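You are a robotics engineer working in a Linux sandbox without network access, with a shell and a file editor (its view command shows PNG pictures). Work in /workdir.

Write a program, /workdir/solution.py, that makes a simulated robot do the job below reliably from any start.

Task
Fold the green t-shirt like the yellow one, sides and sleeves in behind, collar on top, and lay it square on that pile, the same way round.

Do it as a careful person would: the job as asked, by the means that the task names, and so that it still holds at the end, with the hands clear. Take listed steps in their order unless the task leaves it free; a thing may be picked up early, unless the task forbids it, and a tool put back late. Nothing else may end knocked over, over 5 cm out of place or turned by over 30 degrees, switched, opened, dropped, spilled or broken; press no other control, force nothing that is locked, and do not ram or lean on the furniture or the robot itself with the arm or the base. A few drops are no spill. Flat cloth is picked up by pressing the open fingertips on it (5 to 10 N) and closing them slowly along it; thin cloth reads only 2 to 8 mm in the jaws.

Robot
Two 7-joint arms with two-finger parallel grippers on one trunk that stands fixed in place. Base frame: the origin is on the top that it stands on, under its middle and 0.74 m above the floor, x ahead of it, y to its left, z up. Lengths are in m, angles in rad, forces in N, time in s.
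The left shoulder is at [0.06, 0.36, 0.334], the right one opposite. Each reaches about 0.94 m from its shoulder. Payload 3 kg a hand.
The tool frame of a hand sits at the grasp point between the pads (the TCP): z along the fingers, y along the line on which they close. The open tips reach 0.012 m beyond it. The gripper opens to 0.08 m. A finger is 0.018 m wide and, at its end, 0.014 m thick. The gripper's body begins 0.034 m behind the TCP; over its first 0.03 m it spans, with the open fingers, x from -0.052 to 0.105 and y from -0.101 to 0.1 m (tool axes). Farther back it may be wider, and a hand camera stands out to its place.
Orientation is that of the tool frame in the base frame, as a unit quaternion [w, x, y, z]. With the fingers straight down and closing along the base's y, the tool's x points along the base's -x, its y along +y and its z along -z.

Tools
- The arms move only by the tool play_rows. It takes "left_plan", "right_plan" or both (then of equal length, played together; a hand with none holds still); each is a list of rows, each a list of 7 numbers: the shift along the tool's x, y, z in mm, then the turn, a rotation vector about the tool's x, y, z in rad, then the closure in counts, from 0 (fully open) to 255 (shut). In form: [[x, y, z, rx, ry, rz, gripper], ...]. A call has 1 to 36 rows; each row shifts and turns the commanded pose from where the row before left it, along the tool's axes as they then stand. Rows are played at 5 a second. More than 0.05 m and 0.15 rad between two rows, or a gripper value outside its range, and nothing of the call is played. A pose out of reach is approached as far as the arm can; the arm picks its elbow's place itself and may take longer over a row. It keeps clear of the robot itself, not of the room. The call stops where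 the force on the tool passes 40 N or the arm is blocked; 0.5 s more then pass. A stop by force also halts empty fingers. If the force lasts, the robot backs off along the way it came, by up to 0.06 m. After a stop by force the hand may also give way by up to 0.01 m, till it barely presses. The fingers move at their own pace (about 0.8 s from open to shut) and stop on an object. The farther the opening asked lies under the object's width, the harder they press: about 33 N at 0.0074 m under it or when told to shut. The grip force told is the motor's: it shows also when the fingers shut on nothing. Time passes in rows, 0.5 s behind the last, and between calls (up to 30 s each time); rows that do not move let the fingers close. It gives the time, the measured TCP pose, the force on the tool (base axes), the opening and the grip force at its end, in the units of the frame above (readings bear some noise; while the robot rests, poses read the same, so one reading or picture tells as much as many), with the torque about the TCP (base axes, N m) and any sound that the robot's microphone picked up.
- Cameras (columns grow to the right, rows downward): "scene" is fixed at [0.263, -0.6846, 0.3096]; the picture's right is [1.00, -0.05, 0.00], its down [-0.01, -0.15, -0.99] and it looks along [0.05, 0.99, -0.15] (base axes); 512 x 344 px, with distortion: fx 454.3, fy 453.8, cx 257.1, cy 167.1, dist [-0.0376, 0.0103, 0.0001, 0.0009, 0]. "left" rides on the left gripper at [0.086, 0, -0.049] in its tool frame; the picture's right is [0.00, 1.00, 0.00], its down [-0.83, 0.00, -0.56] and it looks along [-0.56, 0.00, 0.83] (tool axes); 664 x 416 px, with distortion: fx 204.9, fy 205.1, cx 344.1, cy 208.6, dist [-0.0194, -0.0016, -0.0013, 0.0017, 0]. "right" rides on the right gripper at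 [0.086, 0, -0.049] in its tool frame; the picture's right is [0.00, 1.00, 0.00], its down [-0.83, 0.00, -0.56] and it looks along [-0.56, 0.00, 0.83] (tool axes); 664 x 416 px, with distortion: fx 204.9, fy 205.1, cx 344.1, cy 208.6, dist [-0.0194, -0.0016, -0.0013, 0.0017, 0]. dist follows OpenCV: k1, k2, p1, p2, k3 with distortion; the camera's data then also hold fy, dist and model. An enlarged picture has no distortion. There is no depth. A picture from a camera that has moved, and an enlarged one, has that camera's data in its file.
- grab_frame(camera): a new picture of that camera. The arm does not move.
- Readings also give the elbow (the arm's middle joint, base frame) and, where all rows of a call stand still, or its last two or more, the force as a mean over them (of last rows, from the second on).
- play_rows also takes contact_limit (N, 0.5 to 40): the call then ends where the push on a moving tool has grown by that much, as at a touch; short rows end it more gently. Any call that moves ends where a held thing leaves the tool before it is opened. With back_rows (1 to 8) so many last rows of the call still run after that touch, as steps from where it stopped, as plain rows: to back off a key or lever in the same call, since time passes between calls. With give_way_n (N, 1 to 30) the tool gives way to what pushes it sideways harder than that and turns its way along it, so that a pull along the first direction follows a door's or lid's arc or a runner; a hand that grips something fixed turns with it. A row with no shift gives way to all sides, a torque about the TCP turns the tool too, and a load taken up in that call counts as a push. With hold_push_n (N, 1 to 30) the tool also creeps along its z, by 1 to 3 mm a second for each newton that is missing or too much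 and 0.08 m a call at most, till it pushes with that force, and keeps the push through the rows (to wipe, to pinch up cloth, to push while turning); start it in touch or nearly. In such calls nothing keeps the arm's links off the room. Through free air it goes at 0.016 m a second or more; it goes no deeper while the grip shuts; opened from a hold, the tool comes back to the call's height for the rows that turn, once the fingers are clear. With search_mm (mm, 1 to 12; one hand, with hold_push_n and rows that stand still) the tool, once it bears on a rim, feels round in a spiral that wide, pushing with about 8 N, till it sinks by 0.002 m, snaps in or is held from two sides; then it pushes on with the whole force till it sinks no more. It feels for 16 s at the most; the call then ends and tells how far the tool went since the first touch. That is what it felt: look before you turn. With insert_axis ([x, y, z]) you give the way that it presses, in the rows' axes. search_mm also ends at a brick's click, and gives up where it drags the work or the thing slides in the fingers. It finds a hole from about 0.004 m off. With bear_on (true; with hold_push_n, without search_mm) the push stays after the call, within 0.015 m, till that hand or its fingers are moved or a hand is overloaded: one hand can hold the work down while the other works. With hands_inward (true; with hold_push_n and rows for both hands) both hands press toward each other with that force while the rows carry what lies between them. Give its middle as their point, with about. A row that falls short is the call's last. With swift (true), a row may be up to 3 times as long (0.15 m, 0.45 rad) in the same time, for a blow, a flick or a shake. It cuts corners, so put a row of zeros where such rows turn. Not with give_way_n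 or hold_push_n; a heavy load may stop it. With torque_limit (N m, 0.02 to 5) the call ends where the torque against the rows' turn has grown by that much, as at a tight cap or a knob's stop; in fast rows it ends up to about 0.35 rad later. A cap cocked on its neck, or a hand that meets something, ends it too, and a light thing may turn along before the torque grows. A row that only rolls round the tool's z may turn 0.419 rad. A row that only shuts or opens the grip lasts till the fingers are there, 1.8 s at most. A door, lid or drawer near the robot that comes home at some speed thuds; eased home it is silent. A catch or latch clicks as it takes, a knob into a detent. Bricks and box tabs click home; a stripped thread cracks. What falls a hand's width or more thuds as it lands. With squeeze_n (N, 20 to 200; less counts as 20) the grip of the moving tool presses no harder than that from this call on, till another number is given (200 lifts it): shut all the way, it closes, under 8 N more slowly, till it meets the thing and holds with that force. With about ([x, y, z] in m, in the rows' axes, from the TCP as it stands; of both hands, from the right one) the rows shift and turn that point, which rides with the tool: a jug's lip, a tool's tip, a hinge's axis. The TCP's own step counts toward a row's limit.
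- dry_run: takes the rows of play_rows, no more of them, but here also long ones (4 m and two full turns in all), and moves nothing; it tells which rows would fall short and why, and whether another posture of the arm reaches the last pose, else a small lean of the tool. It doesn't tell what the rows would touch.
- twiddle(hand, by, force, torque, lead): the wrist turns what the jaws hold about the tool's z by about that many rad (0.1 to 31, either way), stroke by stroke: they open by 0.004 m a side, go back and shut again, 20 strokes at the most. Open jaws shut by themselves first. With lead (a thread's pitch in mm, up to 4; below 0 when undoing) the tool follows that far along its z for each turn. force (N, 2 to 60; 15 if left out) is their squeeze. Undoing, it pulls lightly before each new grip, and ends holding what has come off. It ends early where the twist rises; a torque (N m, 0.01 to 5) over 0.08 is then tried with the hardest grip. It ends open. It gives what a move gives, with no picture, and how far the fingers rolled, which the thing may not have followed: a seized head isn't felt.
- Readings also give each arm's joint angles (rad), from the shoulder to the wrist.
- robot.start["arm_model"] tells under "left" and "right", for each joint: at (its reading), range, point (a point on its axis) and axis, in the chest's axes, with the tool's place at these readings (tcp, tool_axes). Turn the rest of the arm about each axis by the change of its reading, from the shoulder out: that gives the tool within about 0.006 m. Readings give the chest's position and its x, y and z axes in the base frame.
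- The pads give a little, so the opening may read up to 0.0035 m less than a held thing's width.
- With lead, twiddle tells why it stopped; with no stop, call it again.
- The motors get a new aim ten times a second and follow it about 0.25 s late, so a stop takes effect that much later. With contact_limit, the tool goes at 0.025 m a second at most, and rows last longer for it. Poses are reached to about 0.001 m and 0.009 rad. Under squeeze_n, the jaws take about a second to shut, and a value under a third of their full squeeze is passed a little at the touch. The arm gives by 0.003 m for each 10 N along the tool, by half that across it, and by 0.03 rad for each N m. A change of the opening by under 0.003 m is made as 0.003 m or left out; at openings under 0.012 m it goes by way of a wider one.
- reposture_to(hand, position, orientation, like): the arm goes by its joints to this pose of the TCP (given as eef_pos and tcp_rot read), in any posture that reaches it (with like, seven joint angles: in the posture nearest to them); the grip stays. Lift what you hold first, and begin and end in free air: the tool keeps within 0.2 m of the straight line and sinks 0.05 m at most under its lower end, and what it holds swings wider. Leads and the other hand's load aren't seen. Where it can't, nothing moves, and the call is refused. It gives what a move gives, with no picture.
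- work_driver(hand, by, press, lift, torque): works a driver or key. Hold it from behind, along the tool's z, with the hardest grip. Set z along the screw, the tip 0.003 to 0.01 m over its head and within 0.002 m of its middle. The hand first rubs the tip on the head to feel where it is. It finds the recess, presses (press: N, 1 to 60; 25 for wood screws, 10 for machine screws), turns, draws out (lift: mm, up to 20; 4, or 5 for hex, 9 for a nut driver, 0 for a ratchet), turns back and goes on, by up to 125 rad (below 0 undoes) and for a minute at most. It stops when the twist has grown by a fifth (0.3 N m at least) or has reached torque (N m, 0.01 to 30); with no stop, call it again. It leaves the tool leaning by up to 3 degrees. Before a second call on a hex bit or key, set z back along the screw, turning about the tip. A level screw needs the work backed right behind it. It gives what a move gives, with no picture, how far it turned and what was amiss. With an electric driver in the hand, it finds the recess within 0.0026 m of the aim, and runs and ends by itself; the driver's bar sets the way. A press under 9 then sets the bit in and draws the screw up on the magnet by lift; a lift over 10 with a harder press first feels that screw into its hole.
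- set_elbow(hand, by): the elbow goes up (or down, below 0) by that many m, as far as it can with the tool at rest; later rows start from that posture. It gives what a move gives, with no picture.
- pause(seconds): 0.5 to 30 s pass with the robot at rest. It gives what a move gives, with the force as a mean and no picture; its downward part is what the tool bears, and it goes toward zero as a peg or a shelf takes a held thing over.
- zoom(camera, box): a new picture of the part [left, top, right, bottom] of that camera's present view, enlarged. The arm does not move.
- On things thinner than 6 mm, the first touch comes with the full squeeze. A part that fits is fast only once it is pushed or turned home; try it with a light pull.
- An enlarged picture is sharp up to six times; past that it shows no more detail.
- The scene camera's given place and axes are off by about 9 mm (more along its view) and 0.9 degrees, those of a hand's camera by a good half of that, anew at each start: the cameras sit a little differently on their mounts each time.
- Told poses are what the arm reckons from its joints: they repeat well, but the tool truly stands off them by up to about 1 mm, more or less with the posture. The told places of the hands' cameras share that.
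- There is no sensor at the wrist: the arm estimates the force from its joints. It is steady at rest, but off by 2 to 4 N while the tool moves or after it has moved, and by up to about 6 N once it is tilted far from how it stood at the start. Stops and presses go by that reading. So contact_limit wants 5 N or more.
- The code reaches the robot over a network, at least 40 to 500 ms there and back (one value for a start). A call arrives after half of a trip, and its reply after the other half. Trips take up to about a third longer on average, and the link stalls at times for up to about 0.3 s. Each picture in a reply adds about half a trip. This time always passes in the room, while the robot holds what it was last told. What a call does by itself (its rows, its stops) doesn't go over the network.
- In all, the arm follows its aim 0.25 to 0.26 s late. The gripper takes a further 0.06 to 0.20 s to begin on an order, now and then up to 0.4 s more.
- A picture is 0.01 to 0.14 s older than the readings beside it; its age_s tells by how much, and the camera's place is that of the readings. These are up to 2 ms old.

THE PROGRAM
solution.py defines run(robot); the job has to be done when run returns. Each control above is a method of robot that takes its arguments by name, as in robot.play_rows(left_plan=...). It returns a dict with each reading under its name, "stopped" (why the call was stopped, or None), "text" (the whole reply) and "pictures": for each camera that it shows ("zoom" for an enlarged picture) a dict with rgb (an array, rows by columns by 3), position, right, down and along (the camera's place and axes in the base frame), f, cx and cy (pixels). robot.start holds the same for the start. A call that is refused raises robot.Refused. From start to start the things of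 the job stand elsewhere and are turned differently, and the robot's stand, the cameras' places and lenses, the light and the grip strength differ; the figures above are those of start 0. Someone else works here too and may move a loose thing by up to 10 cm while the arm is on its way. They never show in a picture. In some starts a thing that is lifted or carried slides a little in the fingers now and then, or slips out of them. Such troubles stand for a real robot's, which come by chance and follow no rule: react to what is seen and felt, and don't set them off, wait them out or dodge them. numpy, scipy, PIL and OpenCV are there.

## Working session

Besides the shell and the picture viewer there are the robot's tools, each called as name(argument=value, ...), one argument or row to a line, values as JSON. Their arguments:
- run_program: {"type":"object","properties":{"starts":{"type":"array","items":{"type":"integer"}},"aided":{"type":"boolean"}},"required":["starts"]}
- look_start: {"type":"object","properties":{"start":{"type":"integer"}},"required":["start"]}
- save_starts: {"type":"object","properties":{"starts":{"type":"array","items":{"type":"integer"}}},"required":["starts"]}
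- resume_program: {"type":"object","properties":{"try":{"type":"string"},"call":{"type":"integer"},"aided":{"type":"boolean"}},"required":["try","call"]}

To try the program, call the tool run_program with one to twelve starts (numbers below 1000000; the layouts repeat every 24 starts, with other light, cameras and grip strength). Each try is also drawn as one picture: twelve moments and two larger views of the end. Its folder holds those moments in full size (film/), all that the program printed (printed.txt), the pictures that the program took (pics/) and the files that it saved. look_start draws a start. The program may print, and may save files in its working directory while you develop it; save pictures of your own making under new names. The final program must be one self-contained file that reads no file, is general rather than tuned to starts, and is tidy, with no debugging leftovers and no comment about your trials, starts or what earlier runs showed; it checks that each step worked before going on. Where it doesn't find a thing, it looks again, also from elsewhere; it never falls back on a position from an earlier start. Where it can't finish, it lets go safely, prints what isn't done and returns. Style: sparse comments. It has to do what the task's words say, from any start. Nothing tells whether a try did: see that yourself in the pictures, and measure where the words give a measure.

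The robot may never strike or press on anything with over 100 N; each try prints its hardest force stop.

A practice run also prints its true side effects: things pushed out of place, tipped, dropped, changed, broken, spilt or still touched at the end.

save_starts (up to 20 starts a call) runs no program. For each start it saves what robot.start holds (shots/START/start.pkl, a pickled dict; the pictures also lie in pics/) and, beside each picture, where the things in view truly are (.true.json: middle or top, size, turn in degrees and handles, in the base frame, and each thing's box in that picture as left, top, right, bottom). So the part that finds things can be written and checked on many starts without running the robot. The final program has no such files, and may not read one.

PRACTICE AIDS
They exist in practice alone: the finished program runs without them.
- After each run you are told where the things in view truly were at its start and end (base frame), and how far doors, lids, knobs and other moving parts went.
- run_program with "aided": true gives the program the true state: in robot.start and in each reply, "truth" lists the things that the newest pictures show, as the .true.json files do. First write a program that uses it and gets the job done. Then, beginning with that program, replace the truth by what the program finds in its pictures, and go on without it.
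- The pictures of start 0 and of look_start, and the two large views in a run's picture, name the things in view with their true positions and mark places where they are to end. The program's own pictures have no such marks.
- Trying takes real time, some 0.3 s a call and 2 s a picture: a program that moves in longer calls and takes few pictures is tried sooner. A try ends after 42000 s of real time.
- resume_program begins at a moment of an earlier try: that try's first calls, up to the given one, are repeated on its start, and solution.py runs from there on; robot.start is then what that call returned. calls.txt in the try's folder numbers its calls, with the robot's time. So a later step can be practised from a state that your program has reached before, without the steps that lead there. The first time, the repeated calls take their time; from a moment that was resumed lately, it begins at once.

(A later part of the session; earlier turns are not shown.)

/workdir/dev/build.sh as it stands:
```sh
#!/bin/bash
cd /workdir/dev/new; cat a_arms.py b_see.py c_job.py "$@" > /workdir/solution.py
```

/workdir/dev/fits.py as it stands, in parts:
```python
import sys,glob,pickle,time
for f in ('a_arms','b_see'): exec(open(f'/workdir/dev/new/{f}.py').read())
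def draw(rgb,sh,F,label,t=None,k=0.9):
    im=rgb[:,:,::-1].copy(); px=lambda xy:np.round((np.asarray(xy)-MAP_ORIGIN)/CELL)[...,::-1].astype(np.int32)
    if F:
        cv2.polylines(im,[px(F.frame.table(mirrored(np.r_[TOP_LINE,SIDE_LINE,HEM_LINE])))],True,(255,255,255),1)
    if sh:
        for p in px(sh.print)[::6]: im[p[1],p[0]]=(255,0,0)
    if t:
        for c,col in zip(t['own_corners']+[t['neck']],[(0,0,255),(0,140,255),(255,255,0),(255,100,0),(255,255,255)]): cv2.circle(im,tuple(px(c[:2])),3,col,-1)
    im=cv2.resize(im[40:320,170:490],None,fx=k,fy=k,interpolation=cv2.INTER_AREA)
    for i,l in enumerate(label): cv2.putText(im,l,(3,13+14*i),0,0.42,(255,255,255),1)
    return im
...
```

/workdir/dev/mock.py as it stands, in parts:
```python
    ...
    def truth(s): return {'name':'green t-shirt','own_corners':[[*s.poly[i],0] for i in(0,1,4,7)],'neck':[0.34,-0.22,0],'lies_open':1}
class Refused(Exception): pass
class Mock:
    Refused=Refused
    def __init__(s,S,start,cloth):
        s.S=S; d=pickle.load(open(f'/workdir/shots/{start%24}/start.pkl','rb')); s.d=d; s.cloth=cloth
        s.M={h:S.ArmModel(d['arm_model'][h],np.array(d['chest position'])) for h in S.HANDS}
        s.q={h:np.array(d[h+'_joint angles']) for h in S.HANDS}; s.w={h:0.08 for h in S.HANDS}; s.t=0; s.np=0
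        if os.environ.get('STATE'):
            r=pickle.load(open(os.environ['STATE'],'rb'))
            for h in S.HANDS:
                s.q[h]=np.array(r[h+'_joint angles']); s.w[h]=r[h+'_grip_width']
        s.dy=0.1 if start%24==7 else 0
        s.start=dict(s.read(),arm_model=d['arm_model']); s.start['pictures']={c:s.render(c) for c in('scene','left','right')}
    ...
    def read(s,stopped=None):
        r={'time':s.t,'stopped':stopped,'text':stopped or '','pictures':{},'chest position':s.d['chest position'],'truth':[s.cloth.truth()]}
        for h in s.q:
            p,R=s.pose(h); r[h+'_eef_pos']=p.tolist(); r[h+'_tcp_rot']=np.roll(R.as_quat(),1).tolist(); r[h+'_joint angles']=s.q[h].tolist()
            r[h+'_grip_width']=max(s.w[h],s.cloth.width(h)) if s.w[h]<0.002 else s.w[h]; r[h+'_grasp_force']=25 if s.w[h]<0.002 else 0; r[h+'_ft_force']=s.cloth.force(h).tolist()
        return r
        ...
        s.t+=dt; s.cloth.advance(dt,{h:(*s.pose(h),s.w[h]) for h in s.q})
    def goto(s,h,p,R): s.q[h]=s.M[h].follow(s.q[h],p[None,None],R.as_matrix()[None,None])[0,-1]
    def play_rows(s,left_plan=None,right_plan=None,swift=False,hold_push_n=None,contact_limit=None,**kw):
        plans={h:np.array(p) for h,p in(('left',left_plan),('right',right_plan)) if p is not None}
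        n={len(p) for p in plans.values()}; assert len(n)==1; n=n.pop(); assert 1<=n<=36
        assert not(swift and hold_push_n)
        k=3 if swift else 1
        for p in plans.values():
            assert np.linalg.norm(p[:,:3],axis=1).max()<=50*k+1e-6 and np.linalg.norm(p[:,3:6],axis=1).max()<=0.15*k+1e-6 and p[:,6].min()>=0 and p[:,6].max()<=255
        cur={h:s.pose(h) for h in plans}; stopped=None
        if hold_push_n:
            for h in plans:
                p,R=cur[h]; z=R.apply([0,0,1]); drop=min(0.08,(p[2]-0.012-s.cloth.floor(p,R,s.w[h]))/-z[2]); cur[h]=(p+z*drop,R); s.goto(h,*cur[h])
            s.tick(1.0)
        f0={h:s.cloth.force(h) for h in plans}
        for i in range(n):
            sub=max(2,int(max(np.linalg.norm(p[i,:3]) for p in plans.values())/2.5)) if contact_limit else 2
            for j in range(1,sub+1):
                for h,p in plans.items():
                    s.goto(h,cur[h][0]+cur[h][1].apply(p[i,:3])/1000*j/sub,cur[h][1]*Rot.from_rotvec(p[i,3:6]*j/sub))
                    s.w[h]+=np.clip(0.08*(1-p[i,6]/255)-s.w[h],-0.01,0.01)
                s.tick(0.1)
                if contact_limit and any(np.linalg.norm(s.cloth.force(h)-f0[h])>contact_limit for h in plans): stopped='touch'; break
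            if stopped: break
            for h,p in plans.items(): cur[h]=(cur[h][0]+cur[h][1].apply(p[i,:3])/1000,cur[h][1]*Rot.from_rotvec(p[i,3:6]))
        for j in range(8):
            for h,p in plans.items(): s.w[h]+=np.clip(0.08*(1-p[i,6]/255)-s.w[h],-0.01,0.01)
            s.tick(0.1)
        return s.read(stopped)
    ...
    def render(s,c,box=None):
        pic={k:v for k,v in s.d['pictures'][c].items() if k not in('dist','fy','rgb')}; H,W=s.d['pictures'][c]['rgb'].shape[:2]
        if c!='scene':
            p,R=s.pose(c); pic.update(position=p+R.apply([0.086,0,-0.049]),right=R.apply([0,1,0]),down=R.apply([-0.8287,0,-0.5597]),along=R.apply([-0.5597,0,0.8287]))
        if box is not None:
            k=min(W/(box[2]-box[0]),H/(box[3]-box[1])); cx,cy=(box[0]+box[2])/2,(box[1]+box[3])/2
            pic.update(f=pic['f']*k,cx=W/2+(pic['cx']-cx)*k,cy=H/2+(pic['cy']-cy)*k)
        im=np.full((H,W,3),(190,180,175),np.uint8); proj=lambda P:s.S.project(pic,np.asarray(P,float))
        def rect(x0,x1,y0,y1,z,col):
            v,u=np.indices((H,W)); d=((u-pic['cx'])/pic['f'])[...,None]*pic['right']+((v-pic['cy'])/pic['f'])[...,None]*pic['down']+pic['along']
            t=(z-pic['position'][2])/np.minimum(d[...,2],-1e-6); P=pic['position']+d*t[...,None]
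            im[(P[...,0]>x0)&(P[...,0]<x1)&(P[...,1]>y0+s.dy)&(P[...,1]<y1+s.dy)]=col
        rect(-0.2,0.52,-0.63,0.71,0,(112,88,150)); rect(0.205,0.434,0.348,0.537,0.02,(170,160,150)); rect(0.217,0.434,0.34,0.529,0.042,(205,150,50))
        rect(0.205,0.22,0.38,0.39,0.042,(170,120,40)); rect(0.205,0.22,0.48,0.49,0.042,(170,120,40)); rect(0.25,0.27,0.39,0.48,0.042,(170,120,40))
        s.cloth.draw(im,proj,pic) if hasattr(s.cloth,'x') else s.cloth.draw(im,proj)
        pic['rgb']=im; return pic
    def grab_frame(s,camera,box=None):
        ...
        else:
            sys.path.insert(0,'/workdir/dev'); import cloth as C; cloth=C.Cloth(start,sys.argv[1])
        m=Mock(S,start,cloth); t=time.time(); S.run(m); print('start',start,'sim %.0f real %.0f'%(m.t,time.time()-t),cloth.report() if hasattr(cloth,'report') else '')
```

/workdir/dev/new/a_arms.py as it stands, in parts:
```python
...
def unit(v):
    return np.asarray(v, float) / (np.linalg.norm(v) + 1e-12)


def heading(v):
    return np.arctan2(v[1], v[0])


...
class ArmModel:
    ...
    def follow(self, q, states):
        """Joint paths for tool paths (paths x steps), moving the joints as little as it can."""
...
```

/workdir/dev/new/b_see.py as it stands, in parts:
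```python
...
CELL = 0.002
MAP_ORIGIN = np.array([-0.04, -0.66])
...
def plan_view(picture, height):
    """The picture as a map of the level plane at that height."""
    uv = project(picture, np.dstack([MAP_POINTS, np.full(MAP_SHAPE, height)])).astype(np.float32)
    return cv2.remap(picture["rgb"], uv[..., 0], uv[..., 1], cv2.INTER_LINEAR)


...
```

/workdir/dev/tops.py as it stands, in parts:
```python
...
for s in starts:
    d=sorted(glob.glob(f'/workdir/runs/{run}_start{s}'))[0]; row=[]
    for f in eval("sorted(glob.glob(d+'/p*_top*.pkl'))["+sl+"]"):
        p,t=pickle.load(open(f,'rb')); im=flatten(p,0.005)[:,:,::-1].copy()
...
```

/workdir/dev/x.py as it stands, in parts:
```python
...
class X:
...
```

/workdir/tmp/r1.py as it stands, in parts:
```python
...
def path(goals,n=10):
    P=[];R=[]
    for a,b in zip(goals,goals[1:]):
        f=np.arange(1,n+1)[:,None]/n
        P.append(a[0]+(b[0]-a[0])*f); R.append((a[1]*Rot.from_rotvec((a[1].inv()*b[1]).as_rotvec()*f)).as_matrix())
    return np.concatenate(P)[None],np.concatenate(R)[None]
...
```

View /workdir/tmp/a.png

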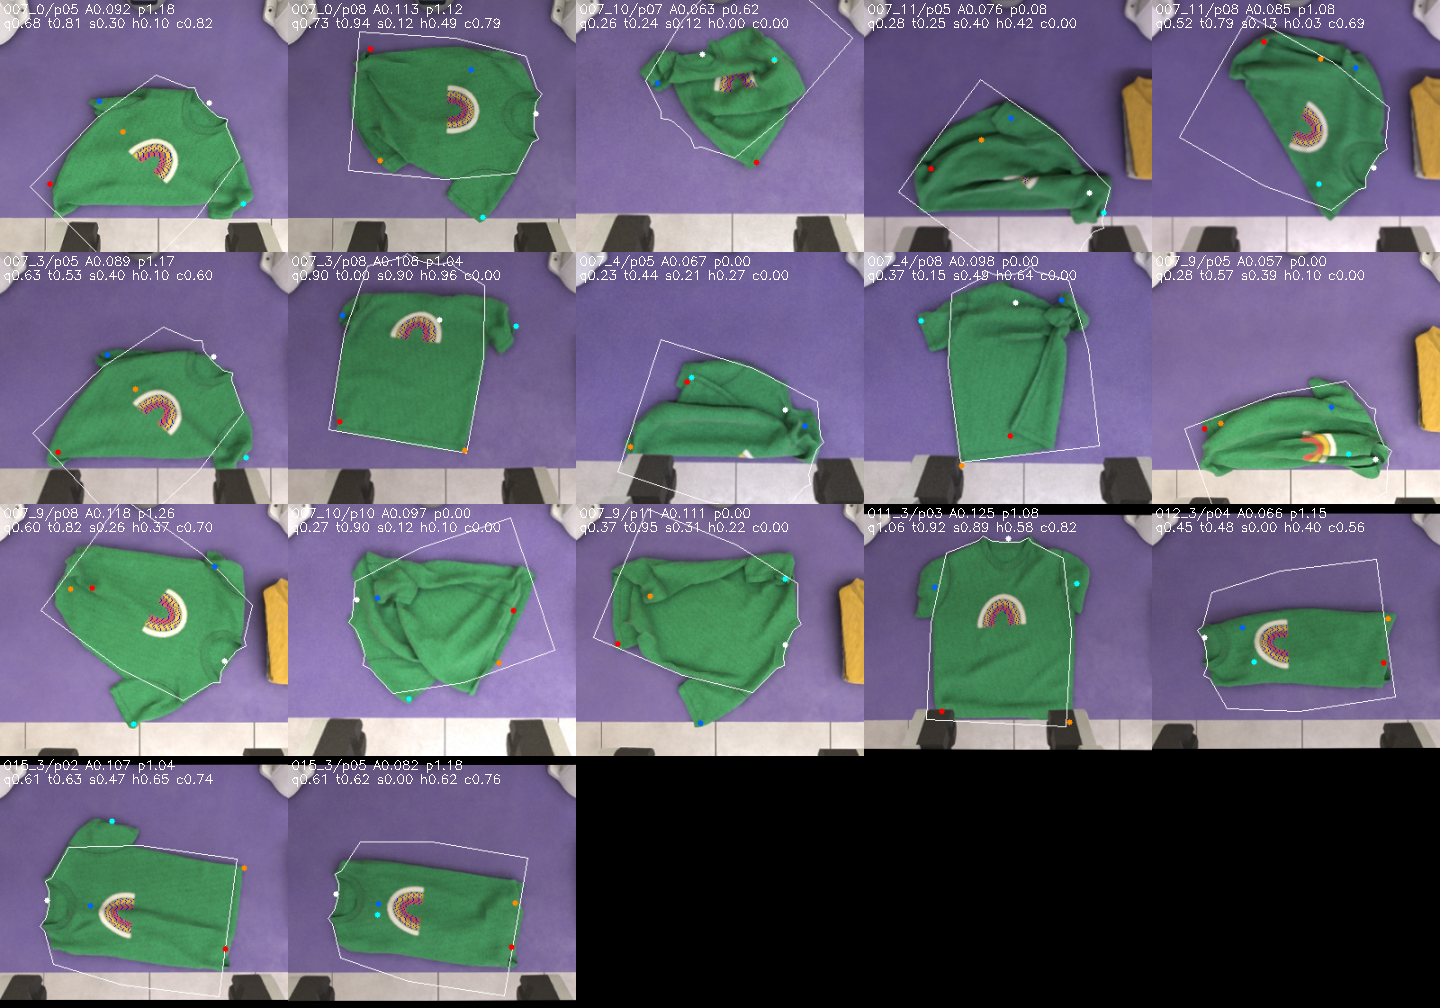

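```bash
cd /workdir/dev; cat > cloth.py <<'E'
import numpy as np,cv2,scipy.sparse as sp
from scipy.spatial import Delaunay
HALF=np.array([[0,0.013],[0.03,0.011],[0.05,0],[0.06,0.012],[0.131,0.042],[0.235,0.125],[0.195,0.205],[0.157,0.178],[0.155,0.415]])
POLY=np.r_[HALF,(HALF[::-1]*[-1,1])[:-1]]
def inpoly(P): return np.array([cv2.pointPolygonTest((POLY*1000).astype(np.float32),(float(p[0]*1000),float(p[1]*1000)),True) for p in P])/1000
class Cloth:
    def __init__(s,start,kind,pile=None):
        rng=s.rng=np.random.default_rng(start); h=0.017; s.pile=pile
        B=np.concatenate([np.linspace(a,b,int(np.ceil(np.linalg.norm(b-a)/h)),endpoint=False) for a,b in zip(POLY,np.roll(POLY,-1,0))])
        G=np.array([[(i+0.5*(j%2))*h,j*h*0.87] for i in range(-16,16) for j in range(30)]); G=G[inpoly(G)>0.008]
        s.uv=uv=np.r_[B,G]; D=Delaunay(uv); T=D.simplices; ok=inpoly(uv[T].mean(1))>0.001; s.T=T=T[ok]
        E={}
        for t in T:
            for k in range(3): E.setdefault(tuple(sorted((t[k],t[k-1]))),[]).append(t[k-2])
        used=[set() for _ in uv]; cols={}
        for a,b in E:
            c=next(c for c in range(20) if c not in used[a] and c not in used[b]); used[a].add(c); used[b].add(c); cols.setdefault(c,[]).append((a,b))
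        s.cols=[(np.array(v)[:,0],np.array(v)[:,1],np.linalg.norm(uv[np.array(v)[:,0]]-uv[np.array(v)[:,1]],axis=1)) for v in cols.values()]
        Bd=np.array([v for v in E.values() if len(v)==2]); n=len(Bd)
        s.Bm=sp.csr_matrix((np.r_[np.ones(n),-np.ones(n)],(np.r_[np.arange(n),np.arange(n)],np.r_[Bd[:,0],Bd[:,1]])),shape=(n,len(uv))); s.Bt=s.Bm.T.tocsr(); s.Bl=np.linalg.norm(s.Bm@uv,axis=1)
        P=np.array([[u,v] for u in np.arange(-0.05,0.05,0.003) for v in np.arange(0.12,0.2,0.003)]); r=np.linalg.norm((P-[0,0.2])/[0.0535,0.074],axis=1); P=P[(r>0.44)&(r<0.78)]
        si=D.find_simplex(P); idx=np.cumsum(ok)-1; b=np.einsum('nij,nj->ni',D.transform[si,:2],P-D.transform[si,2]); s.pt=idx[si]; s.pb=np.c_[b,1-b.sum(1)]
        s.att={}; s.t=0; s.land=np.zeros(len(uv)); s.v=np.zeros((len(uv),3)); s.still=0; s.tools=None; s.F={}
        e1,e2=uv[T[:,1]]-uv[T[:,0]],uv[T[:,2]]-uv[T[:,0]]; s.sign=-np.sign(e1[:,0]*e2[:,1]-e1[:,1]*e2[:,0])
        a={'near':0,'far':np.pi,'heap':0,'down':np.pi,'hemfar':0}[kind]+rng.normal()*0.05; al=np.array([np.cos(a),np.sin(a)]); ac=np.array([-al[1],al[0]])*(-1 if kind in('down','hemfar') else 1)
        s.x=np.c_[np.array([0.32 if kind!='hemfar' else 0.28,0.0])+uv[:,:1]*ac+(uv[:,1:]-0.21)*al,np.full(len(uv),0.002)]
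        if kind=='heap':
            i=rng.choice(np.nonzero(inpoly(uv)>0.04)[0]); c=np.array([rng.uniform(0.22,0.31),rng.uniform(-0.1,0.1)])
            s.x[:,:2]+=c-s.x[i,:2]; s.att['x']=(np.array([i]),np.zeros((1,3)))
            for t in np.linspace(0,1,60):
                z=0.45*min(1,t/0.35) if t<0.5 else 0.45*(1-t)*2+0.01
                s.sim(0.1,{'x':(np.r_[c+0.06*np.array([np.sin(9*t),np.cos(14*t)])*(t>0.5),z],np.eye(3))})
            s.att={}; s.sim(1,{})
    def ground(s,x):
        if s.pile is None: return 0.002
        return 0.002+0.042*((np.abs(x[...,0]-s.pile[0])<0.115)&(np.abs(x[...,1]-s.pile[1])<0.092))-2.0*(x[...,0]>0.52)
    def sim(s,dt,poses):
        n=int(round(dt/0.004)); h=dt/n; x=s.x
        start={k:x[s.att[k][0]].copy() for k in s.att}; goal={k:poses[k][0]+s.att[k][1]@poses[k][1].T for k in s.att}
        teth={k:np.linalg.norm(s.uv[:,None]-s.uv[s.att[k][0]],axis=2) for k in s.att}; teth={k:(s.att[k][0][d.argmin(1)],d.min(1)*1.01+0.002) for k,d in teth.items()}
        for j in range(n):
            s.v*=1-3.0*h; s.v[:,2]-=9.8*h; old=x; x=x+s.v*h
            for k in s.att: x[s.att[k][0]]=start[k]+(goal[k]-start[k])*(j+1)/n
            for k,(i,L) in teth.items():
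                d=x-x[i]; l=np.sqrt((d*d).sum(1))+1e-9; x=x-d*(np.maximum(l-L,0)/l)[:,None]
            d=s.Bm@x; l=np.sqrt((d*d).sum(1))+1e-9; x=x-0.03*(s.Bt@(d*(np.minimum(l-s.Bl,0)/l)[:,None]))
            for a,b,L in s.cols:
                d=x[a]-x[b]; l=np.sqrt((d*d).sum(1))+1e-9; e=l-L; d*=(np.where(e>0,0.5,0.08)*e/l)[:,None]; x[a]-=d; x[b]+=d
            g=s.ground(x); pen=g-x[:,2]; pen=np.where(pen>0.06,0,np.maximum(pen,0)); x[:,2]+=pen
            m=(x-old)[:,:2]; l=np.sqrt((m*m).sum(1))+1e-12; x[:,:2]-=m*np.minimum(1,1.0*pen/l)[:,None]
            for k in s.att: x[s.att[k][0]]=start[k]+(goal[k]-start[k])*(j+1)/n
            s.v=(x-old)/h; s.t+=h; s.land[x[:,2]>g+0.012]=s.t
        s.x=x
    def advance(s,dt,tools):
        moved=False
        for k,(p,R,w) in tools.items():
            R=R.as_matrix()
            if w>0.012 and k in s.att: del s.att[k]; moved=True
            if w>0.03: s.F[k]=w
            if w<0.003 and k not in s.att and s.F.get(k):
                loc=(s.x-p)@R; gap=s.F.pop(k)/2; i=np.nonzero((np.abs(loc[:,0])<0.011)&(np.abs(loc[:,1])<gap*0.75)&(np.abs(loc[:,2]-0.012)<0.012))[0]
                if len(i): s.att[k]=(i,np.c_[loc[i,0],0.1*loc[i,1],0.012-(gap*0.75-np.abs(loc[i,1]))]); moved=True
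            if k in s.att and np.abs(p+s.att[k][1]@R.T-s.x[s.att[k][0]]).max()>1e-4: moved=True
        s.still=0 if moved else s.still+dt
        if s.still<1.2: s.sim(dt,{k:(p,R.as_matrix()) for k,(p,R,w) in tools.items()})
        else: s.t+=dt
    def width(s,h): return 0.004 if h in s.att else 0
    def floor(s,p,R,w): return float(np.maximum(s.ground(p),0))+0.001
    def force(s,h):
        if len(s.att)<2: return np.zeros(3)
        a,b=s.att['left'][0],s.att['right'][0]
        e=(np.linalg.norm(s.x[a][:,None]-s.x[b],axis=2)-np.linalg.norm(s.uv[a][:,None]-s.uv[b],axis=2)).max()
        return np.array([0,max(0,e)*600,0])
    def draw(s,im,proj,pic):
        P=proj(s.x); X=s.x[s.T]; N=np.cross(X[:,1]-X[:,0],X[:,2]-X[:,0]); N/=np.linalg.norm(N,axis=1,keepdims=True)+1e-12
        d=X.mean(1)-pic['position']; front=(N*d).sum(1)*s.sign<0
        key=s.land[s.T].mean(1)+1000*np.maximum(0,X[:,:,2].mean(1)-s.ground(X.mean(1))-0.012) if pic['along'][2]<-0.8 else -np.linalg.norm(d,axis=1)
        PP=np.einsum('nk,nkj->nj',s.pb,P[s.T[s.pt]]); rad=np.abs(pic['f']*0.002/np.linalg.norm(d,axis=1)); rank=np.argsort(np.argsort(key)); ids=np.full(im.shape[:2],-1,np.int32)
        for t in np.argsort(key):
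            k=0.75+0.25*abs(N[t,2]); q=np.round(P[s.T[t]]*16).astype(np.int32); cv2.fillConvexPoly(im,q,(55*k,125*k,75*k),8,4); cv2.fillConvexPoly(ids,q,int(t),8,4)
        for t,q in zip(s.pt,PP):
            u,v=np.round(q).astype(int)
            if front[t] and 0<=v<im.shape[0] and 0<=u<im.shape[1] and ids[v,u]>=0 and np.linalg.norm(s.uv[s.T[ids[v,u]]].mean(0)-s.uv[s.T[t]].mean(0))<0.03: cv2.circle(im,tuple(np.round(q*16).astype(int)),int(rad[t]*16),(220,150,60),-1,8,4)
    def at(s,uv): return s.x[np.argmin(np.linalg.norm(s.uv-uv,axis=1))].round(3).tolist()
    def truth(s): return {'name':'green t-shirt','own_corners':[s.at(p) for p in([-0.155,0.415],[0.155,0.415],[0.235,0.125],[-0.235,0.125])],'neck':s.at([0,0.013]),'lies_open':0}
E
python3 - <<'E'
s=open('mock.py').read()
s=s.replace("s.dy=0.1 if start%24==7 else 0","s.dy=pile_y(start)-0.435; s.err=np.random.default_rng(start).normal(size=3)*[0.005,0.005,0]; s.cpu=time.process_time(); s.pressed=set()")
s=s.replace("class Refused","def pile_y(start): return 0.535 if start%24==7 else 0.348 if start%24 in(9,11,13,17,21) else 0.435\nclass Refused")
s=s.replace("s.M[h].follow(s.q[h],p[None,None],R.as_matrix()[None,None])[0,-1]","s.M[h].follow(s.q[h][None],tostate(s.S,p,R)[None,None])[0,-1]")
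s=s.replace("class Mock:","""def tostate(S,p,R):
    up=R.apply([0,0,-1]); lean=np.arccos(np.clip(up[2],-1,1))*S.unit(up[:2]); u=Rot.from_rotvec([lean[1],-lean[0],0])*R
    return np.r_[p,S.heading(u.apply([-1,0,0])),lean,0]
class Mock:""")
s=s.replace("r[h+'_ft_force']=s.cloth.force(h).tolist()","r[h+'_ft_force']=(s.cloth.force(h)+[0,0,7.0*(h in s.pressed)]).tolist()")
s=s.replace("        if hold_push_n:\n","        s.pressed=set(plans) if hold_push_n else set()\n        if hold_push_n:\n")
s=s.replace("        im=np.full((H,W,3)","        told=dict(pic)\n        if c=='left': pic['position']=pic['position']+s.err[0]*pic['right']+s.err[1]*pic['down']\n        im=np.full((H,W,3)")
s=s.replace("pic['rgb']=im; return pic","told['rgb']=im; return told")
s=s.replace("rect(-0.2,0.52,-0.63,0.71,0,","rect(-0.2,0.52,-0.73,0.81,0,")
s=s.replace("cloth=C.Cloth(start,sys.argv[1])","cloth=C.Cloth(start,sys.argv[1],(0.32,pile_y(start)))")
open('mock.py','w').write(s)
E
cat > tops2.py <<'E'
import sys; sys.path.insert(0,'/workdir/dev')
from fits import *
# usage: tops2.py RUN starts [slice] [scale] [cols]
run=sys.argv[1]; starts=sys.argv[2].split(','); sl=sys.argv[3] if len(sys.argv)>3 else '2:'; k=float(sys.argv[4]) if len(sys.argv)>4 else 0.55
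rows=[]
for s in starts:
    d=sorted(glob.glob(f'/workdir/runs/{run}_start{s}'))[0]; row=[]
    for f in eval("sorted(glob.glob(d+'/p*_top*.pkl'))["+sl+"]"):
        p,t=pickle.load(open(f,'rb')); hi=p['position'][2]>0.57
        rgb=plan_view(p,0.05 if hi else 0.005); im=rgb[:,:,::-1].copy(); px=lambda xy:np.round((np.asarray(xy)-MAP_ORIGIN)/CELL)[...,::-1].astype(np.int32)
        if t:
            for c,col in zip(t['own_corners']+[t['neck']],[(0,0,255),(0,140,255),(255,255,0),(255,100,0),(255,255,255)]): cv2.circle(im,tuple(px(c[:2])),3,col,-1)
        c=int(np.clip(px(p['position'][:2])[0],160,560)); im=im[45:305,c-160:c+160]
        if hi: im=cv2.resize(im[50:212,60:260],(320,260),interpolation=cv2.INTER_CUBIC)
        im=cv2.resize(im,None,fx=k,fy=k,interpolation=cv2.INTER_AREA if k<1 else cv2.INTER_CUBIC)
        cv2.putText(im,s+':'+f.split('/')[-1][1:3],(3,14),0,0.45,(255,255,255),1); row.append(im)
    rows.append(row)
if len(sys.argv)>5:
    c=int(sys.argv[5]); rows=[r[i:i+c] for r in rows for i in range(0,len(r),c)] if c>0 else [sum(rows,[])[i:i-c] for i in range(0,len(sum(rows,[])),-c)]
n=max(map(len,rows)); z=np.zeros_like(next(r for r in rows if r)[0])
cv2.imwrite('/workdir/tmp/a.png',np.vstack([np.hstack(r+[z]*(n-len(r))) for r in rows]))
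E
cd /workdir; dev/build.sh z_dbg.py; export OMP_NUM_THREADS=1 OPENBLAS_NUM_THREADS=1; time python3 dev/mock.py near 3; cut -c1-260 runs/m_start3/log.txt
```

```text
folding the first side behind
hanging the shirt by its hem
folding the first side behind
hanging the shirt by its top
folding the first side behind
hanging the shirt by its hem
folding the first side behind
hanging the shirt by its top
hanging the shirt by its hem
folding the first side behind
hanging the shirt by its top
folding the first side behind
not done: the shirt is not folded and not on the pile
start 3 sim 317 real 23 
  plan 5 options cpu 0.0 best ['0.2']
    chose 0 base 0.0 leans l0.6,0.0 r0.2,0.0 |  |
  t=1.8 real=1 play n=5 l:[0.394 0.    0.461] w=0.0800 F=[0. 0. 0.] q=[0.3 0.1 0.4 1.6 0.4 1.9 0.7] r:[ 0.46 -0.52  0.33] w=0.0800 F=[0. 0. 0.] q=[-0.5 -0.2  0.1  2.3 -0.1  1.3 -0.7]
pic 1 wide {'own_corners': [[0.508, -0.099, 0.013], [0.508, 0.174, 0.002], [0.212, 0.225, 0.002], [0.259, -0.242, 0.002]], 'neck': [0.124, -0.02, 0.002], 'lies_open': 0}
  plan 5 options cpu 0.0 best ['0.0']
    chose 0 base 0.0 leans l0.6,0.0 r0.2,0.0 |  |
  t=4.2 real=1 play n=6 l:[0.379 0.426 0.501] w=0.0800 F=[0. 0. 0.] q=[-0.  -0.3 -0.1  1.9 -0.1  2.1 -0.1] r:[ 0.46 -0.52  0.33] w=0.0800 F=[0. 0. 0.] q=[-0.5 -0.2  0.1  2.3 -0.1  1.3 -0.7]
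pic 2 top {'own_corners': [[0.508, -0.099, 0.013], [0.508, 0.174, 0.002], [0.212, 0.225, 0.002], [0.259, -0.242, 0.002]], 'neck': [0.124, -0.02, 0.002], 'lies_open': 0}
  plan 5 options cpu 0.0 best ['0.4']
    chose 0 base 0.0 leans l0.0,-0.6 r0.2,0.0 |  |
  t=6.8 real=1 play n=7 l:[0.335 0.382 0.501] w=0.0800 F=[0. 0. 0.] q=[ 0.4 -0.8 -0.   2.4 -0.6  1.8 -1.2] r:[ 0.46 -0.52  0.33] w=0.0800 F=[0. 0. 0.] q=[-0.5 -0.2  0.1  2.3 -0.1  1.3 -0.7]
pic 3 top {'own_corners': [[0.508, -0.099, 0.013], [0.508, 0.174, 0.002], [0.212, 0.225, 0.002], [0.259, -0.242, 0.002]], 'neck': [0.124, -0.02, 0.002], 'lies_open': 0}
  find_pile [0.322 0.434] a 0.000 h 0.042 size 0.226 0.190 err [ 0.012 -0.01 ] front 0.520
  plan 5 options cpu 0.1 best ['0.4']
    chose 0 base 0.0 leans l0.6,0.0 r0.2,0.0 |  |
  t=9.4 real=1 play n=7 l:[ 0.394 -0.     0.461] w=0.0800 F=[0. 0. 0.] q=[0.3 0.1 0.4 1.6 0.3 1.9 0.7] r:[ 0.46 -0.52  0.33] w=0.0800 F=[0. 0. 0.] q=[-0.5 -0.2  0.1  2.3 -0.1  1.3 -0.7]
pic 4 top {'own_corners': [[0.508, -0.099, 0.013], [0.508, 0.174, 0.002], [0.212, 0.225, 0.002], [0.259, -0.242, 0.002]], 'neck': [0.124, -0.02, 0.002], 'lies_open': 0}
  fit A0.133 p0.97 q1.23 t0.96 s0.93 h0.87 c0.96 [ 0.114 -0.021] 0.10 len 0.403 spans [-183 -229 -214 -195 -155 -155 -154 -152] [182 228 214 194 155 154 154 153]
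>> folding the first side behind
  plan 12 options cpu 0.5 best ['2.0']
    chose 0 base 0.0 leans l0.2,0.0 r0.2,0.0 | l0.4,0.1 r0.1,0.0 | l0.4,0.1 r-0.0,-0.0 | l0.2,-0.2 r0.0,0.0 | l0.0,0.0 r0.0,0.0 | l0.0,0.0 r0.0,0.0 | l0.3,-0.2 r0.6,0.2 |  | l0.3,-0.2 r0.6,0.2 | l0.3,-0.2 r0.3,0.0 | l0.3,0.0 r0.3,0.0 | l0.3,0.0 r0.3,0.0 |
  t=14.2 real=2 play n=18 l:[0.158 0.062 0.02 ] w=0.0398 F=[0. 0. 0.] q=[0.6 0.3 0.6 2.8 0.8 0.3 0.5] r:[0.483 0.106 0.02 ] w=0.0398 F=[0. 0. 0.] q=[ 0.5  0.8  0.3  1.9 -0.4  0.6 -2.2]
  t=16.8 real=2 play n=4 hold l:[0.156 0.062 0.015] w=0.0398 F=[0. 0. 7.] q=[0.6 0.3 0.6 2.8 0.8 0.3 0.4] r:[0.483 0.106 0.015] w=0.0398 F=[0. 0. 7.] q=[ 0.5  0.8  0.3  1.8 -0.4  0.6 -2.2]
  t=19.6 real=3 play n=5 hold l:[0.156 0.062 0.015] w=0.0040 F=[0.  0.3 7. ] q=[0.6 0.3 0.6 2.8 0.8 0.3 0.4] r:[0.483 0.106 0.015] w=0.0040 F=[0.  0.3 7. ] q=[ 0.5  0.8  0.3  1.8 -0.4  0.6 -2.2]
  t=27.6 real=3 play n=36 l:[0.418 0.172 0.068] w=0.0398 F=[0. 0. 0.] q=[ 0.7  0.3 -0.2  2.5  0.2  0.7 -1.3] r:[ 0.418 -0.172  0.068] w=0.0398 F=[0. 0. 0.] q=[ 0.1  0.3  0.3  2.5  0.1  0.6 -1.2]
  t=29.0 real=3 play n=3 l:[0.48  0.172 0.026] w=0.0398 F=[0. 0. 0.] q=[ 0.6  0.5 -0.2  2.3  0.3  0.7 -1.4] r:[ 0.48  -0.172  0.026] w=0.0398 F=[0. 0. 0.] q=[ 0.1  0.5  0.3  2.3 -0.   0.6 -1.2]
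  t=30.6 real=3 play n=4 l:[0.495 0.172 0.076] w=0.0220 F=[0. 0. 0.] q=[ 0.6  0.4 -0.2  2.3  0.3  0.8 -1.4] r:[ 0.495 -0.172  0.076] w=0.0220 F=[0. 0. 0.] q=[ 0.1  0.4  0.3  2.3 -0.   0.8 -1.2]
  plan 5 options cpu 0.0 best ['0.0']
    chose 0 base 0.0 leans l0.6,0.0 r0.2,0.0 |  |
  t=32.8 real=3 play n=7 l:[0.394 0.    0.461] w=0.0800 F=[0. 0. 0.] q=[ 0.9  0.1 -0.2  1.6  0.4  1.9  0.7] r:[ 0.46 -0.52  0.33] w=0.0220 F=[0. 0. 0.] q=[-0.3 -0.2 -0.1  2.3 -0.1  1.3 -0.7]
  t=35.8 real=3 repo n=0 l:[0.394 0.    0.461] w=0.0800 F=[0. 0. 0.] q=[0.3 0.1 0.4 1.6 0.4 1.9 0.7]
pic 5 top {'own_corners': [[0.534, -0.126, -0.019], [0.509, 0.171, 0.002], [0.212, 0.224, 0.002], [0.258, -0.238, 0.002]], 'neck': [0.125, -0.014, 0.002], 'lies_open': 0}
  fit A0.131 p0.96 q1.19 t0.95 s0.90 h0.88 c0.95 [ 0.116 -0.014] 0.07 len 0.407 spans [-180 -227 -215 -194 -153 -152 -151 -148] [183 224 207 154 152 153 152 152]
>> hanging the shirt by its hem
  plan 36 options cpu 0.3 best ['0.2']
    chose 14 base 0.0 leans l0.2,0.0 r0.0,0.0 | l0.0,-0.0 r-0.0,0.0 | l0.0,-0.0 r-0.0,0.0 | l0.0,0.0 r0.0,0.0 | l0.0,0.0 r0.0,0.0 | l0.0,0.0 r0.0,0.0 |
  t=39.2 real=4 play n=11 l:[0.476 0.148 0.022] w=0.0398 F=[0. 0. 0.] q=[ 0.3  0.4  0.1  2.5 -0.2  0.2 -0.9] r:[ 0.486 -0.11   0.022] w=0.0398 F=[0. 0. 0.] q=[ 0.3  0.5  0.2  2.4 -0.3  0.3 -0.9]
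  t=41.8 real=4 play n=4 hold l:[0.476 0.148 0.015] w=0.0398 F=[0. 0. 7.] q=[ 0.3  0.5  0.1  2.5 -0.2  0.2 -0.9] r:[ 0.486 -0.11   0.015] w=0.0398 F=[0. 0. 7.] q=[ 0.3  0.5  0.2  2.4 -0.3  0.3 -0.9]
  t=44.6 real=4 play n=5 hold l:[0.476 0.148 0.015] w=0.0040 F=[0. 0. 7.] q=[ 0.3  0.5  0.1  2.5 -0.2  0.2 -0.9] r:[ 0.486 -0.11   0.015] w=0.0040 F=[0. 0. 7.] q=[ 0.3  0.5  0.2  2.4 -0.3  0.3 -0.9]
  t=47.6 real=4 play n=11 l:[0.407 0.128 0.44 ] w=0.0398 F=[0. 0. 0.] q=[ 0.3 -0.5  0.2  2.3  0.1  1.3 -0.9] r:[ 0.433 -0.128  0.44 ] w=0.0398 F=[0. 0. 0.] q=[ 0.2 -0.4  0.3  2.2  0.1  1.3 -1.2]
  t=49.2 real=4 play n=1 cont l:[0.405 0.149 0.44 ] w=0.0398 F=[0. 0. 0.] q=[ 0.3 -0.5  0.2  2.3  0.1  1.4 -1. ] r:[ 0.435 -0.149  0.44 ] w=0.0398 F=[0. 0. 0.] q=[ 0.2 -0.4  0.3  2.2  0.1  1.3 -1.3]
pic 6 scene {'own_corners': [[0.524, -0.117, 0.013], [0.496, 0.169, 0.002], [0.218, 0.223, 0.002], [0.261, -0.237, 0.002]], 'neck': [0.127, -0.015, 0.002], 'lies_open': 0}
  front_faces_robot True guess True half 0.144
  plan 5 options cpu 0.2 best ['1.8']
    chose 1 base 0.5 leans l0.6,-0.2 r0.8,0.0 |  | l0.6,-0.2 r0.8,0.0 | l0.3,0.0 r0.6,0.0 | l0.3,0.0 r0.3,0.0 | l0.3,0.0 r0.3,0.0 |
  t=55.4 real=5 play n=25 l:[0.498 0.144 0.024] w=0.0398 F=[0. 0. 0.] q=[ 0.3  0.5  0.2  2.2  0.1  0.7 -1.2] r:[ 0.498 -0.144  0.024] w=0.0398 F=[0. 0. 0.] q=[ 0.2  0.5  0.2  2.2  0.   0.7 -1.2]
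  t=57.0 real=5 play n=4 l:[0.513 0.144 0.074] w=0.0220 F=[0. 0. 0.] q=[ 0.2  0.4  0.2  2.2  0.1  0.8 -1.2] r:[ 0.513 -0.144  0.074] w=0.0220 F=[0. 0. 0.] q=[ 0.2  0.4  0.2  2.2  0.   0.8 -1.2]
  plan 5 options cpu 0.0 best ['0.0']
    chose 0 base 0.0 leans l0.6,0.0 r0.2,0.0 |  |
  t=59.2 real=5 play n=7 l:[0.394 0.    0.461] w=0.0800 F=[0. 0. 0.] q=[0.4 0.1 0.2 1.6 0.4 1.9 0.7] r:[ 0.46 -0.52  0.33] w=0.0220 F=[0. 0. 0.] q=[-0.2 -0.2 -0.1  2.3 -0.1  1.3 -0.7]
pic 7 top {'own_corners': [[0.524, -0.117, 0.013], [0.496, 0.169, 0.002], [0.218, 0.223, 0.002], [0.261, -0.237, 0.002]], 'neck': [0.127, -0.015, 0.002], 'lies_open': 0}
  fit A0.130 p0.96 q1.11 t0.98 s0.81 h0.77 c0.96 [ 0.117 -0.015] 0.07 len 0.410 spans [-176 -221 -212 -193 -152 -150 -149 -146] [180 225 209 190 154 155 154 149]
>> folding the first side behind
  plan 12 options cpu 0.5 best ['2.0']
    chose 0 base 0.0 leans l0.2,0.0 r0.2,0.0 | l0.4,0.0 r0.2,0.0 | l0.4,0.0 r0.1,0.0 | l0.2,-0.2 r0.0,0.0 | l0.0,0.0 r0.0,0.0 | l0.0,0.0 r0.0,0.0 | l0.3,-0.2 r0.6,0.0 |  | l0.3,-0.2 r0.3,0.2 | l0.3,-0.2 r0.3,0.2 | l0.3,0.0 r0.3,0.0 | l0.3,0.0 r0.3,0.0 |
  t=63.8 real=6 play n=17 l:[0.164 0.067 0.02 ] w=0.0398 F=[0. 0. 0.] q=[0.7 0.3 0.4 2.8 0.9 0.4 0.4] r:[0.488 0.102 0.02 ] w=0.0398 F=[0. 0. 0.] q=[ 0.6  0.8  0.2  1.8 -0.1  0.7 -2.4]
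  t=66.4 real=6 play n=4 hold l:[0.161 0.067 0.015] w=0.0398 F=[0. 0. 7.] q=[0.7 0.3 0.4 2.8 0.9 0.3 0.4] r:[0.487 0.102 0.015] w=0.0398 F=[0. 0. 7.] q=[ 0.6  0.8  0.2  1.8 -0.1  0.7 -2.4]
  t=69.2 real=6 play n=5 hold l:[0.161 0.067 0.015] w=0.0040 F=[0.  0.5 7. ] q=[0.7 0.3 0.4 2.8 0.9 0.3 0.4] r:[0.487 0.102 0.015] w=0.0040 F=[0.  0.5 7. ] q=[ 0.6  0.8  0.2  1.8 -0.1  0.7 -2.4]
  t=77.2 real=7 play n=36 l:[0.374 0.17  0.113] w=0.0398 F=[0. 0. 0.] q=[ 0.9  0.1 -0.3  2.6  0.1  0.8 -1.1] r:[ 0.374 -0.17   0.113] w=0.0398 F=[0. 0. 0.] q=[ 0.4  0.1  0.2  2.6  0.   0.8 -1.1]
  t=79.0 real=7 play n=5 l:[0.48  0.17  0.026] w=0.0398 F=[0. 0. 0.] q=[ 0.7  0.5 -0.3  2.3  0.4  0.7 -1.5] r:[ 0.48  -0.17   0.026] w=0.0398 F=[0. 0. 0.] q=[ 0.3  0.5  0.1  2.3  0.1  0.6 -1.3]
  t=80.6 real=7 play n=4 l:[0.495 0.17  0.076] w=0.0220 F=[0. 0. 0.] q=[ 0.7  0.4 -0.3  2.3  0.3  0.8 -1.4] r:[ 0.495 -0.17   0.076] w=0.0220 F=[0. 0. 0.] q=[ 0.3  0.4  0.1  2.3  0.1  0.8 -1.3]
  plan 5 options cpu 0.0 best ['0.0']
    chose 0 base 0.0 leans l0.6,0.0 r0.2,0.0 |  |
  t=82.8 real=7 play n=7 l:[0.394 0.    0.461] w=0.0800 F=[0. 0. 0.] q=[ 1.   0.1 -0.3  1.6  0.4  1.9  0.7] r:[ 0.46 -0.52  0.33] w=0.0220 F=[0. 0. 0.] q=[-0.1 -0.2 -0.2  2.3 -0.1  1.3 -0.7]
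  t=85.8 real=7 repo n=0 l:[0.394 0.    0.461] w=0.0800 F=[0. 0. 0.] q=[0.3 0.1 0.4 1.6 0.4 1.9 0.7]
pic 8 top {'own_corners': [[0.512, -0.112, 0.04], [0.517, 0.158, 0.002], [0.219, 0.216, 0.002], [0.26, -0.234, 0.002]], 'neck': [0.128, -0.01, 0.002], 'lies_open': 0}
  fit A0.126 p0.95 q0.96 t0.82 s0.69 h0.77 c0.93 [ 0.118 -0.011] 0.07 len 0.405 spans [-176 -223 -212 -193 -151 -150 -150 -149] [172 214 199 183 149 148 145 142]
>> hanging the shirt by its top
  tip_grip [0.215 0.209] [0.23  0.176] notch 0.039
  tip_grip [ 0.262 -0.233] [ 0.266 -0.198] notch 0.038
  plan 36 options cpu 0.2 best ['5.9']
    chose 21 base 0.2 leans l0.5,0.0 r0.2,0.2 | l0.4,0.2 r0.4,-0.0 | l0.4,0.2 r0.4,-0.0 | l0.5,0.0 r0.5,0.2 | l0.2,0.0 r0.2,0.0 | l0.0,0.0 r0.0,0.0 |
  t=89.0 real=7 play n=10 l:[0.24  0.181 0.028] w=0.0398 F=[0. 0. 0.] q=[0.4 0.2 0.3 2.9 1.  0.4 0.2] r:[ 0.277 -0.199  0.028] w=0.0398 F=[0. 0. 0.] q=[0.3 0.2 0.3 2.8 0.4 0.5 0.2]
  t=92.2 real=7 play n=7 hold l:[0.234 0.178 0.015] w=0.0398 F=[0. 0. 7.] q=[0.4 0.2 0.3 2.9 1.  0.4 0.1] r:[ 0.271 -0.199  0.015] w=0.0398 F=[0. 0. 7.] q=[0.3 0.3 0.3 2.8 0.5 0.4 0.2]
  t=95.0 real=8 play n=5 hold l:[0.234 0.178 0.015] w=0.0040 F=[0.  0.3 7. ] q=[0.4 0.2 0.3 2.9 1.  0.4 0.1] r:[ 0.271 -0.199  0.015] w=0.0040 F=[0.  0.3 7. ] q=[0.3 0.3 0.3 2.8 0.5 0.4 0.2]
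  t=98.2 real=8 play n=12 l:[0.401 0.187 0.42 ] w=0.0398 F=[0. 0. 0.] q=[ 0.3 -0.6  0.1  2.4  0.1  1.3  0.8] r:[ 0.439 -0.187  0.42 ] w=0.0398 F=[0. 0. 0.] q=[ 0.3 -0.5  0.1  2.3  0.1  1.3  0.5]
  t=100.2 real=8 play n=1 cont l:[0.398 0.219 0.42 ] w=0.0398 F=[0. 0. 0.] q=[ 0.3 -0.6  0.1  2.4  0.1  1.3  0.8] r:[ 0.442 -0.219  0.42 ] w=0.0398 F=[0. 0. 0.] q=[ 0.3 -0.5  0.1  2.3  0.   1.3  0.4]
  plan 12 options cpu 0.3 best ['1.5']
    chose 0 base 0.5 leans l0.3,0.0 r0.3,0.0 |  | l0.3,0.0 r0.3,0.0 | l0.3,0.0 r0.3,0.0 | l0.5,-0.2 r0.5,0.2 | l0.7,-0.2 r0.7,0.2 |
  t=105.4 real=8 play n=22 l:[0.17  0.14  0.035] w=0.0398 F=[0. 0. 0.] q=[0.5 0.3 0.3 2.8 0.5 0.8 0.8] r:[ 0.17  -0.14   0.035] w=0.0398 F=[0. 0. 0.] q=[0.5 0.3 0.4 2.8 0.4 0.8 0.7]
  t=106.8 real=8 play n=3 l:[0.18  0.14  0.085] w=0.0220 F=[0. 0. 0.] q=[0.5 0.1 0.3 2.8 0.4 1.  0.8] r:[ 0.18  -0.14   0.085] w=0.0220 F=[0. 0. 0.] q=[0.5 0.1 0.4 2.8 0.4 1.  0.7]
  plan 5 options cpu 0.1 best ['0.4']
    chose 0 base 0.0 leans l0.6,0.0 r0.2,0.0 |  |
  t=109.0 real=9 play n=7 l:[0.394 0.    0.461] w=0.0800 F=[0. 0. 0.] q=[0.4 0.1 0.2 1.6 0.4 1.9 0.7] r:[ 0.46 -0.52  0.33] w=0.0220 F=[0. 0. 0.] q=[-0.  -0.2 -0.3  2.3 -0.1  1.3 -0.7]
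pic 9 top {'own_corners': [[0.544, -0.127, -0.007], [0.517, 0.159, 0.002], [0.232, 0.212, 0.002], [0.271, -0.23, 0.006]], 'neck': [0.131, -0.016, 0.002], 'lies_open': 0}
  fit A0.126 p0.94 q1.04 t0.92 s0.75 h0.78 c0.97 [ 0.12  -0.015] 0.09 len 0.407 spans [-176 -204 -208 -190 -153 -153 -153 -153] [173 200 201 185 149 147 143 140]
>> folding the first side behind
  plan 12 options cpu 0.5 best ['1.9']
    chose 0 base 0.0 leans l0.2,0.0 r0.2,0.0 | l0.4,0.0 r0.2,0.0 | l0.4,0.0 r0.1,0.0 | l0.2,-0.2 r0.0,0.0 | l0.0,0.0 r0.0,0.0 | l0.0,0.0 r0.0,0.0 | l0.3,-0.2 r0.3,0.2 |  | l0.6,-0.2 r0.3,0.2 | l0.3,0.0 r0.3,0.2 | l0.3,0.0 r0.3,0.0 | l0.3,0.0 r0.3,0.0 |
  t=113.6 real=10 play n=17 l:[0.165 0.068 0.02 ] w=0.0398 F=[0. 0. 0.] q=[0.7 0.3 0.4 2.8 0.9 0.4 0.4] r:[0.49  0.104 0.02 ] w=0.0398 F=[0. 0. 0.] q=[ 0.8  0.8  0.1  1.8  0.1  0.7 -2.5]
  t=116.2 real=10 play n=4 hold l:[0.163 0.068 0.015] w=0.0398 F=[0. 0. 7.] q=[0.7 0.3 0.5 2.8 0.9 0.3 0.4] r:[0.489 0.104 0.015] w=0.0398 F=[0. 0. 7.] q=[ 0.8  0.8  0.1  1.8  0.1  0.7 -2.5]
  t=119.0 real=10 play n=5 hold l:[0.163 0.068 0.015] w=0.0040 F=[0. 0. 7.] q=[0.7 0.3 0.5 2.8 0.9 0.3 0.4] r:[0.489 0.104 0.015] w=0.0040 F=[0. 0. 7.] q=[ 0.8  0.8  0.1  1.8  0.1  0.7 -2.5]
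  t=127.0 real=10 play n=36 l:[0.396 0.17  0.091] w=0.0398 F=[0. 0. 0.] q=[ 0.9  0.2 -0.4  2.6  0.3  0.7 -1.4] r:[ 0.396 -0.17   0.091] w=0.0398 F=[0. 0. 0.] q=[ 0.5  0.2 -0.   2.6  0.1  0.7 -1.2]
  t=128.6 real=10 play n=4 l:[0.48  0.17  0.026] w=0.0398 F=[0. 0. 0.] q=[ 0.8  0.5 -0.4  2.3  0.5  0.7 -1.5] r:[ 0.48  -0.17   0.026] w=0.0398 F=[0. 0. 0.] q=[ 0.4  0.5 -0.   2.3  0.2  0.7 -1.4]
  t=130.2 real=10 play n=4 l:[0.495 0.17  0.076] w=0.0220 F=[0. 0. 0.] q=[ 0.8  0.4 -0.4  2.3  0.4  0.8 -1.5] r:[ 0.495 -0.17   0.076] w=0.0220 F=[0. 0. 0.] q=[ 0.4  0.4 -0.1  2.3  0.2  0.8 -1.3]
  plan 5 options cpu 0.1 best ['0.0']
    chose 0 base 0.0 leans l0.6,0.0 r0.2,0.0 |  |
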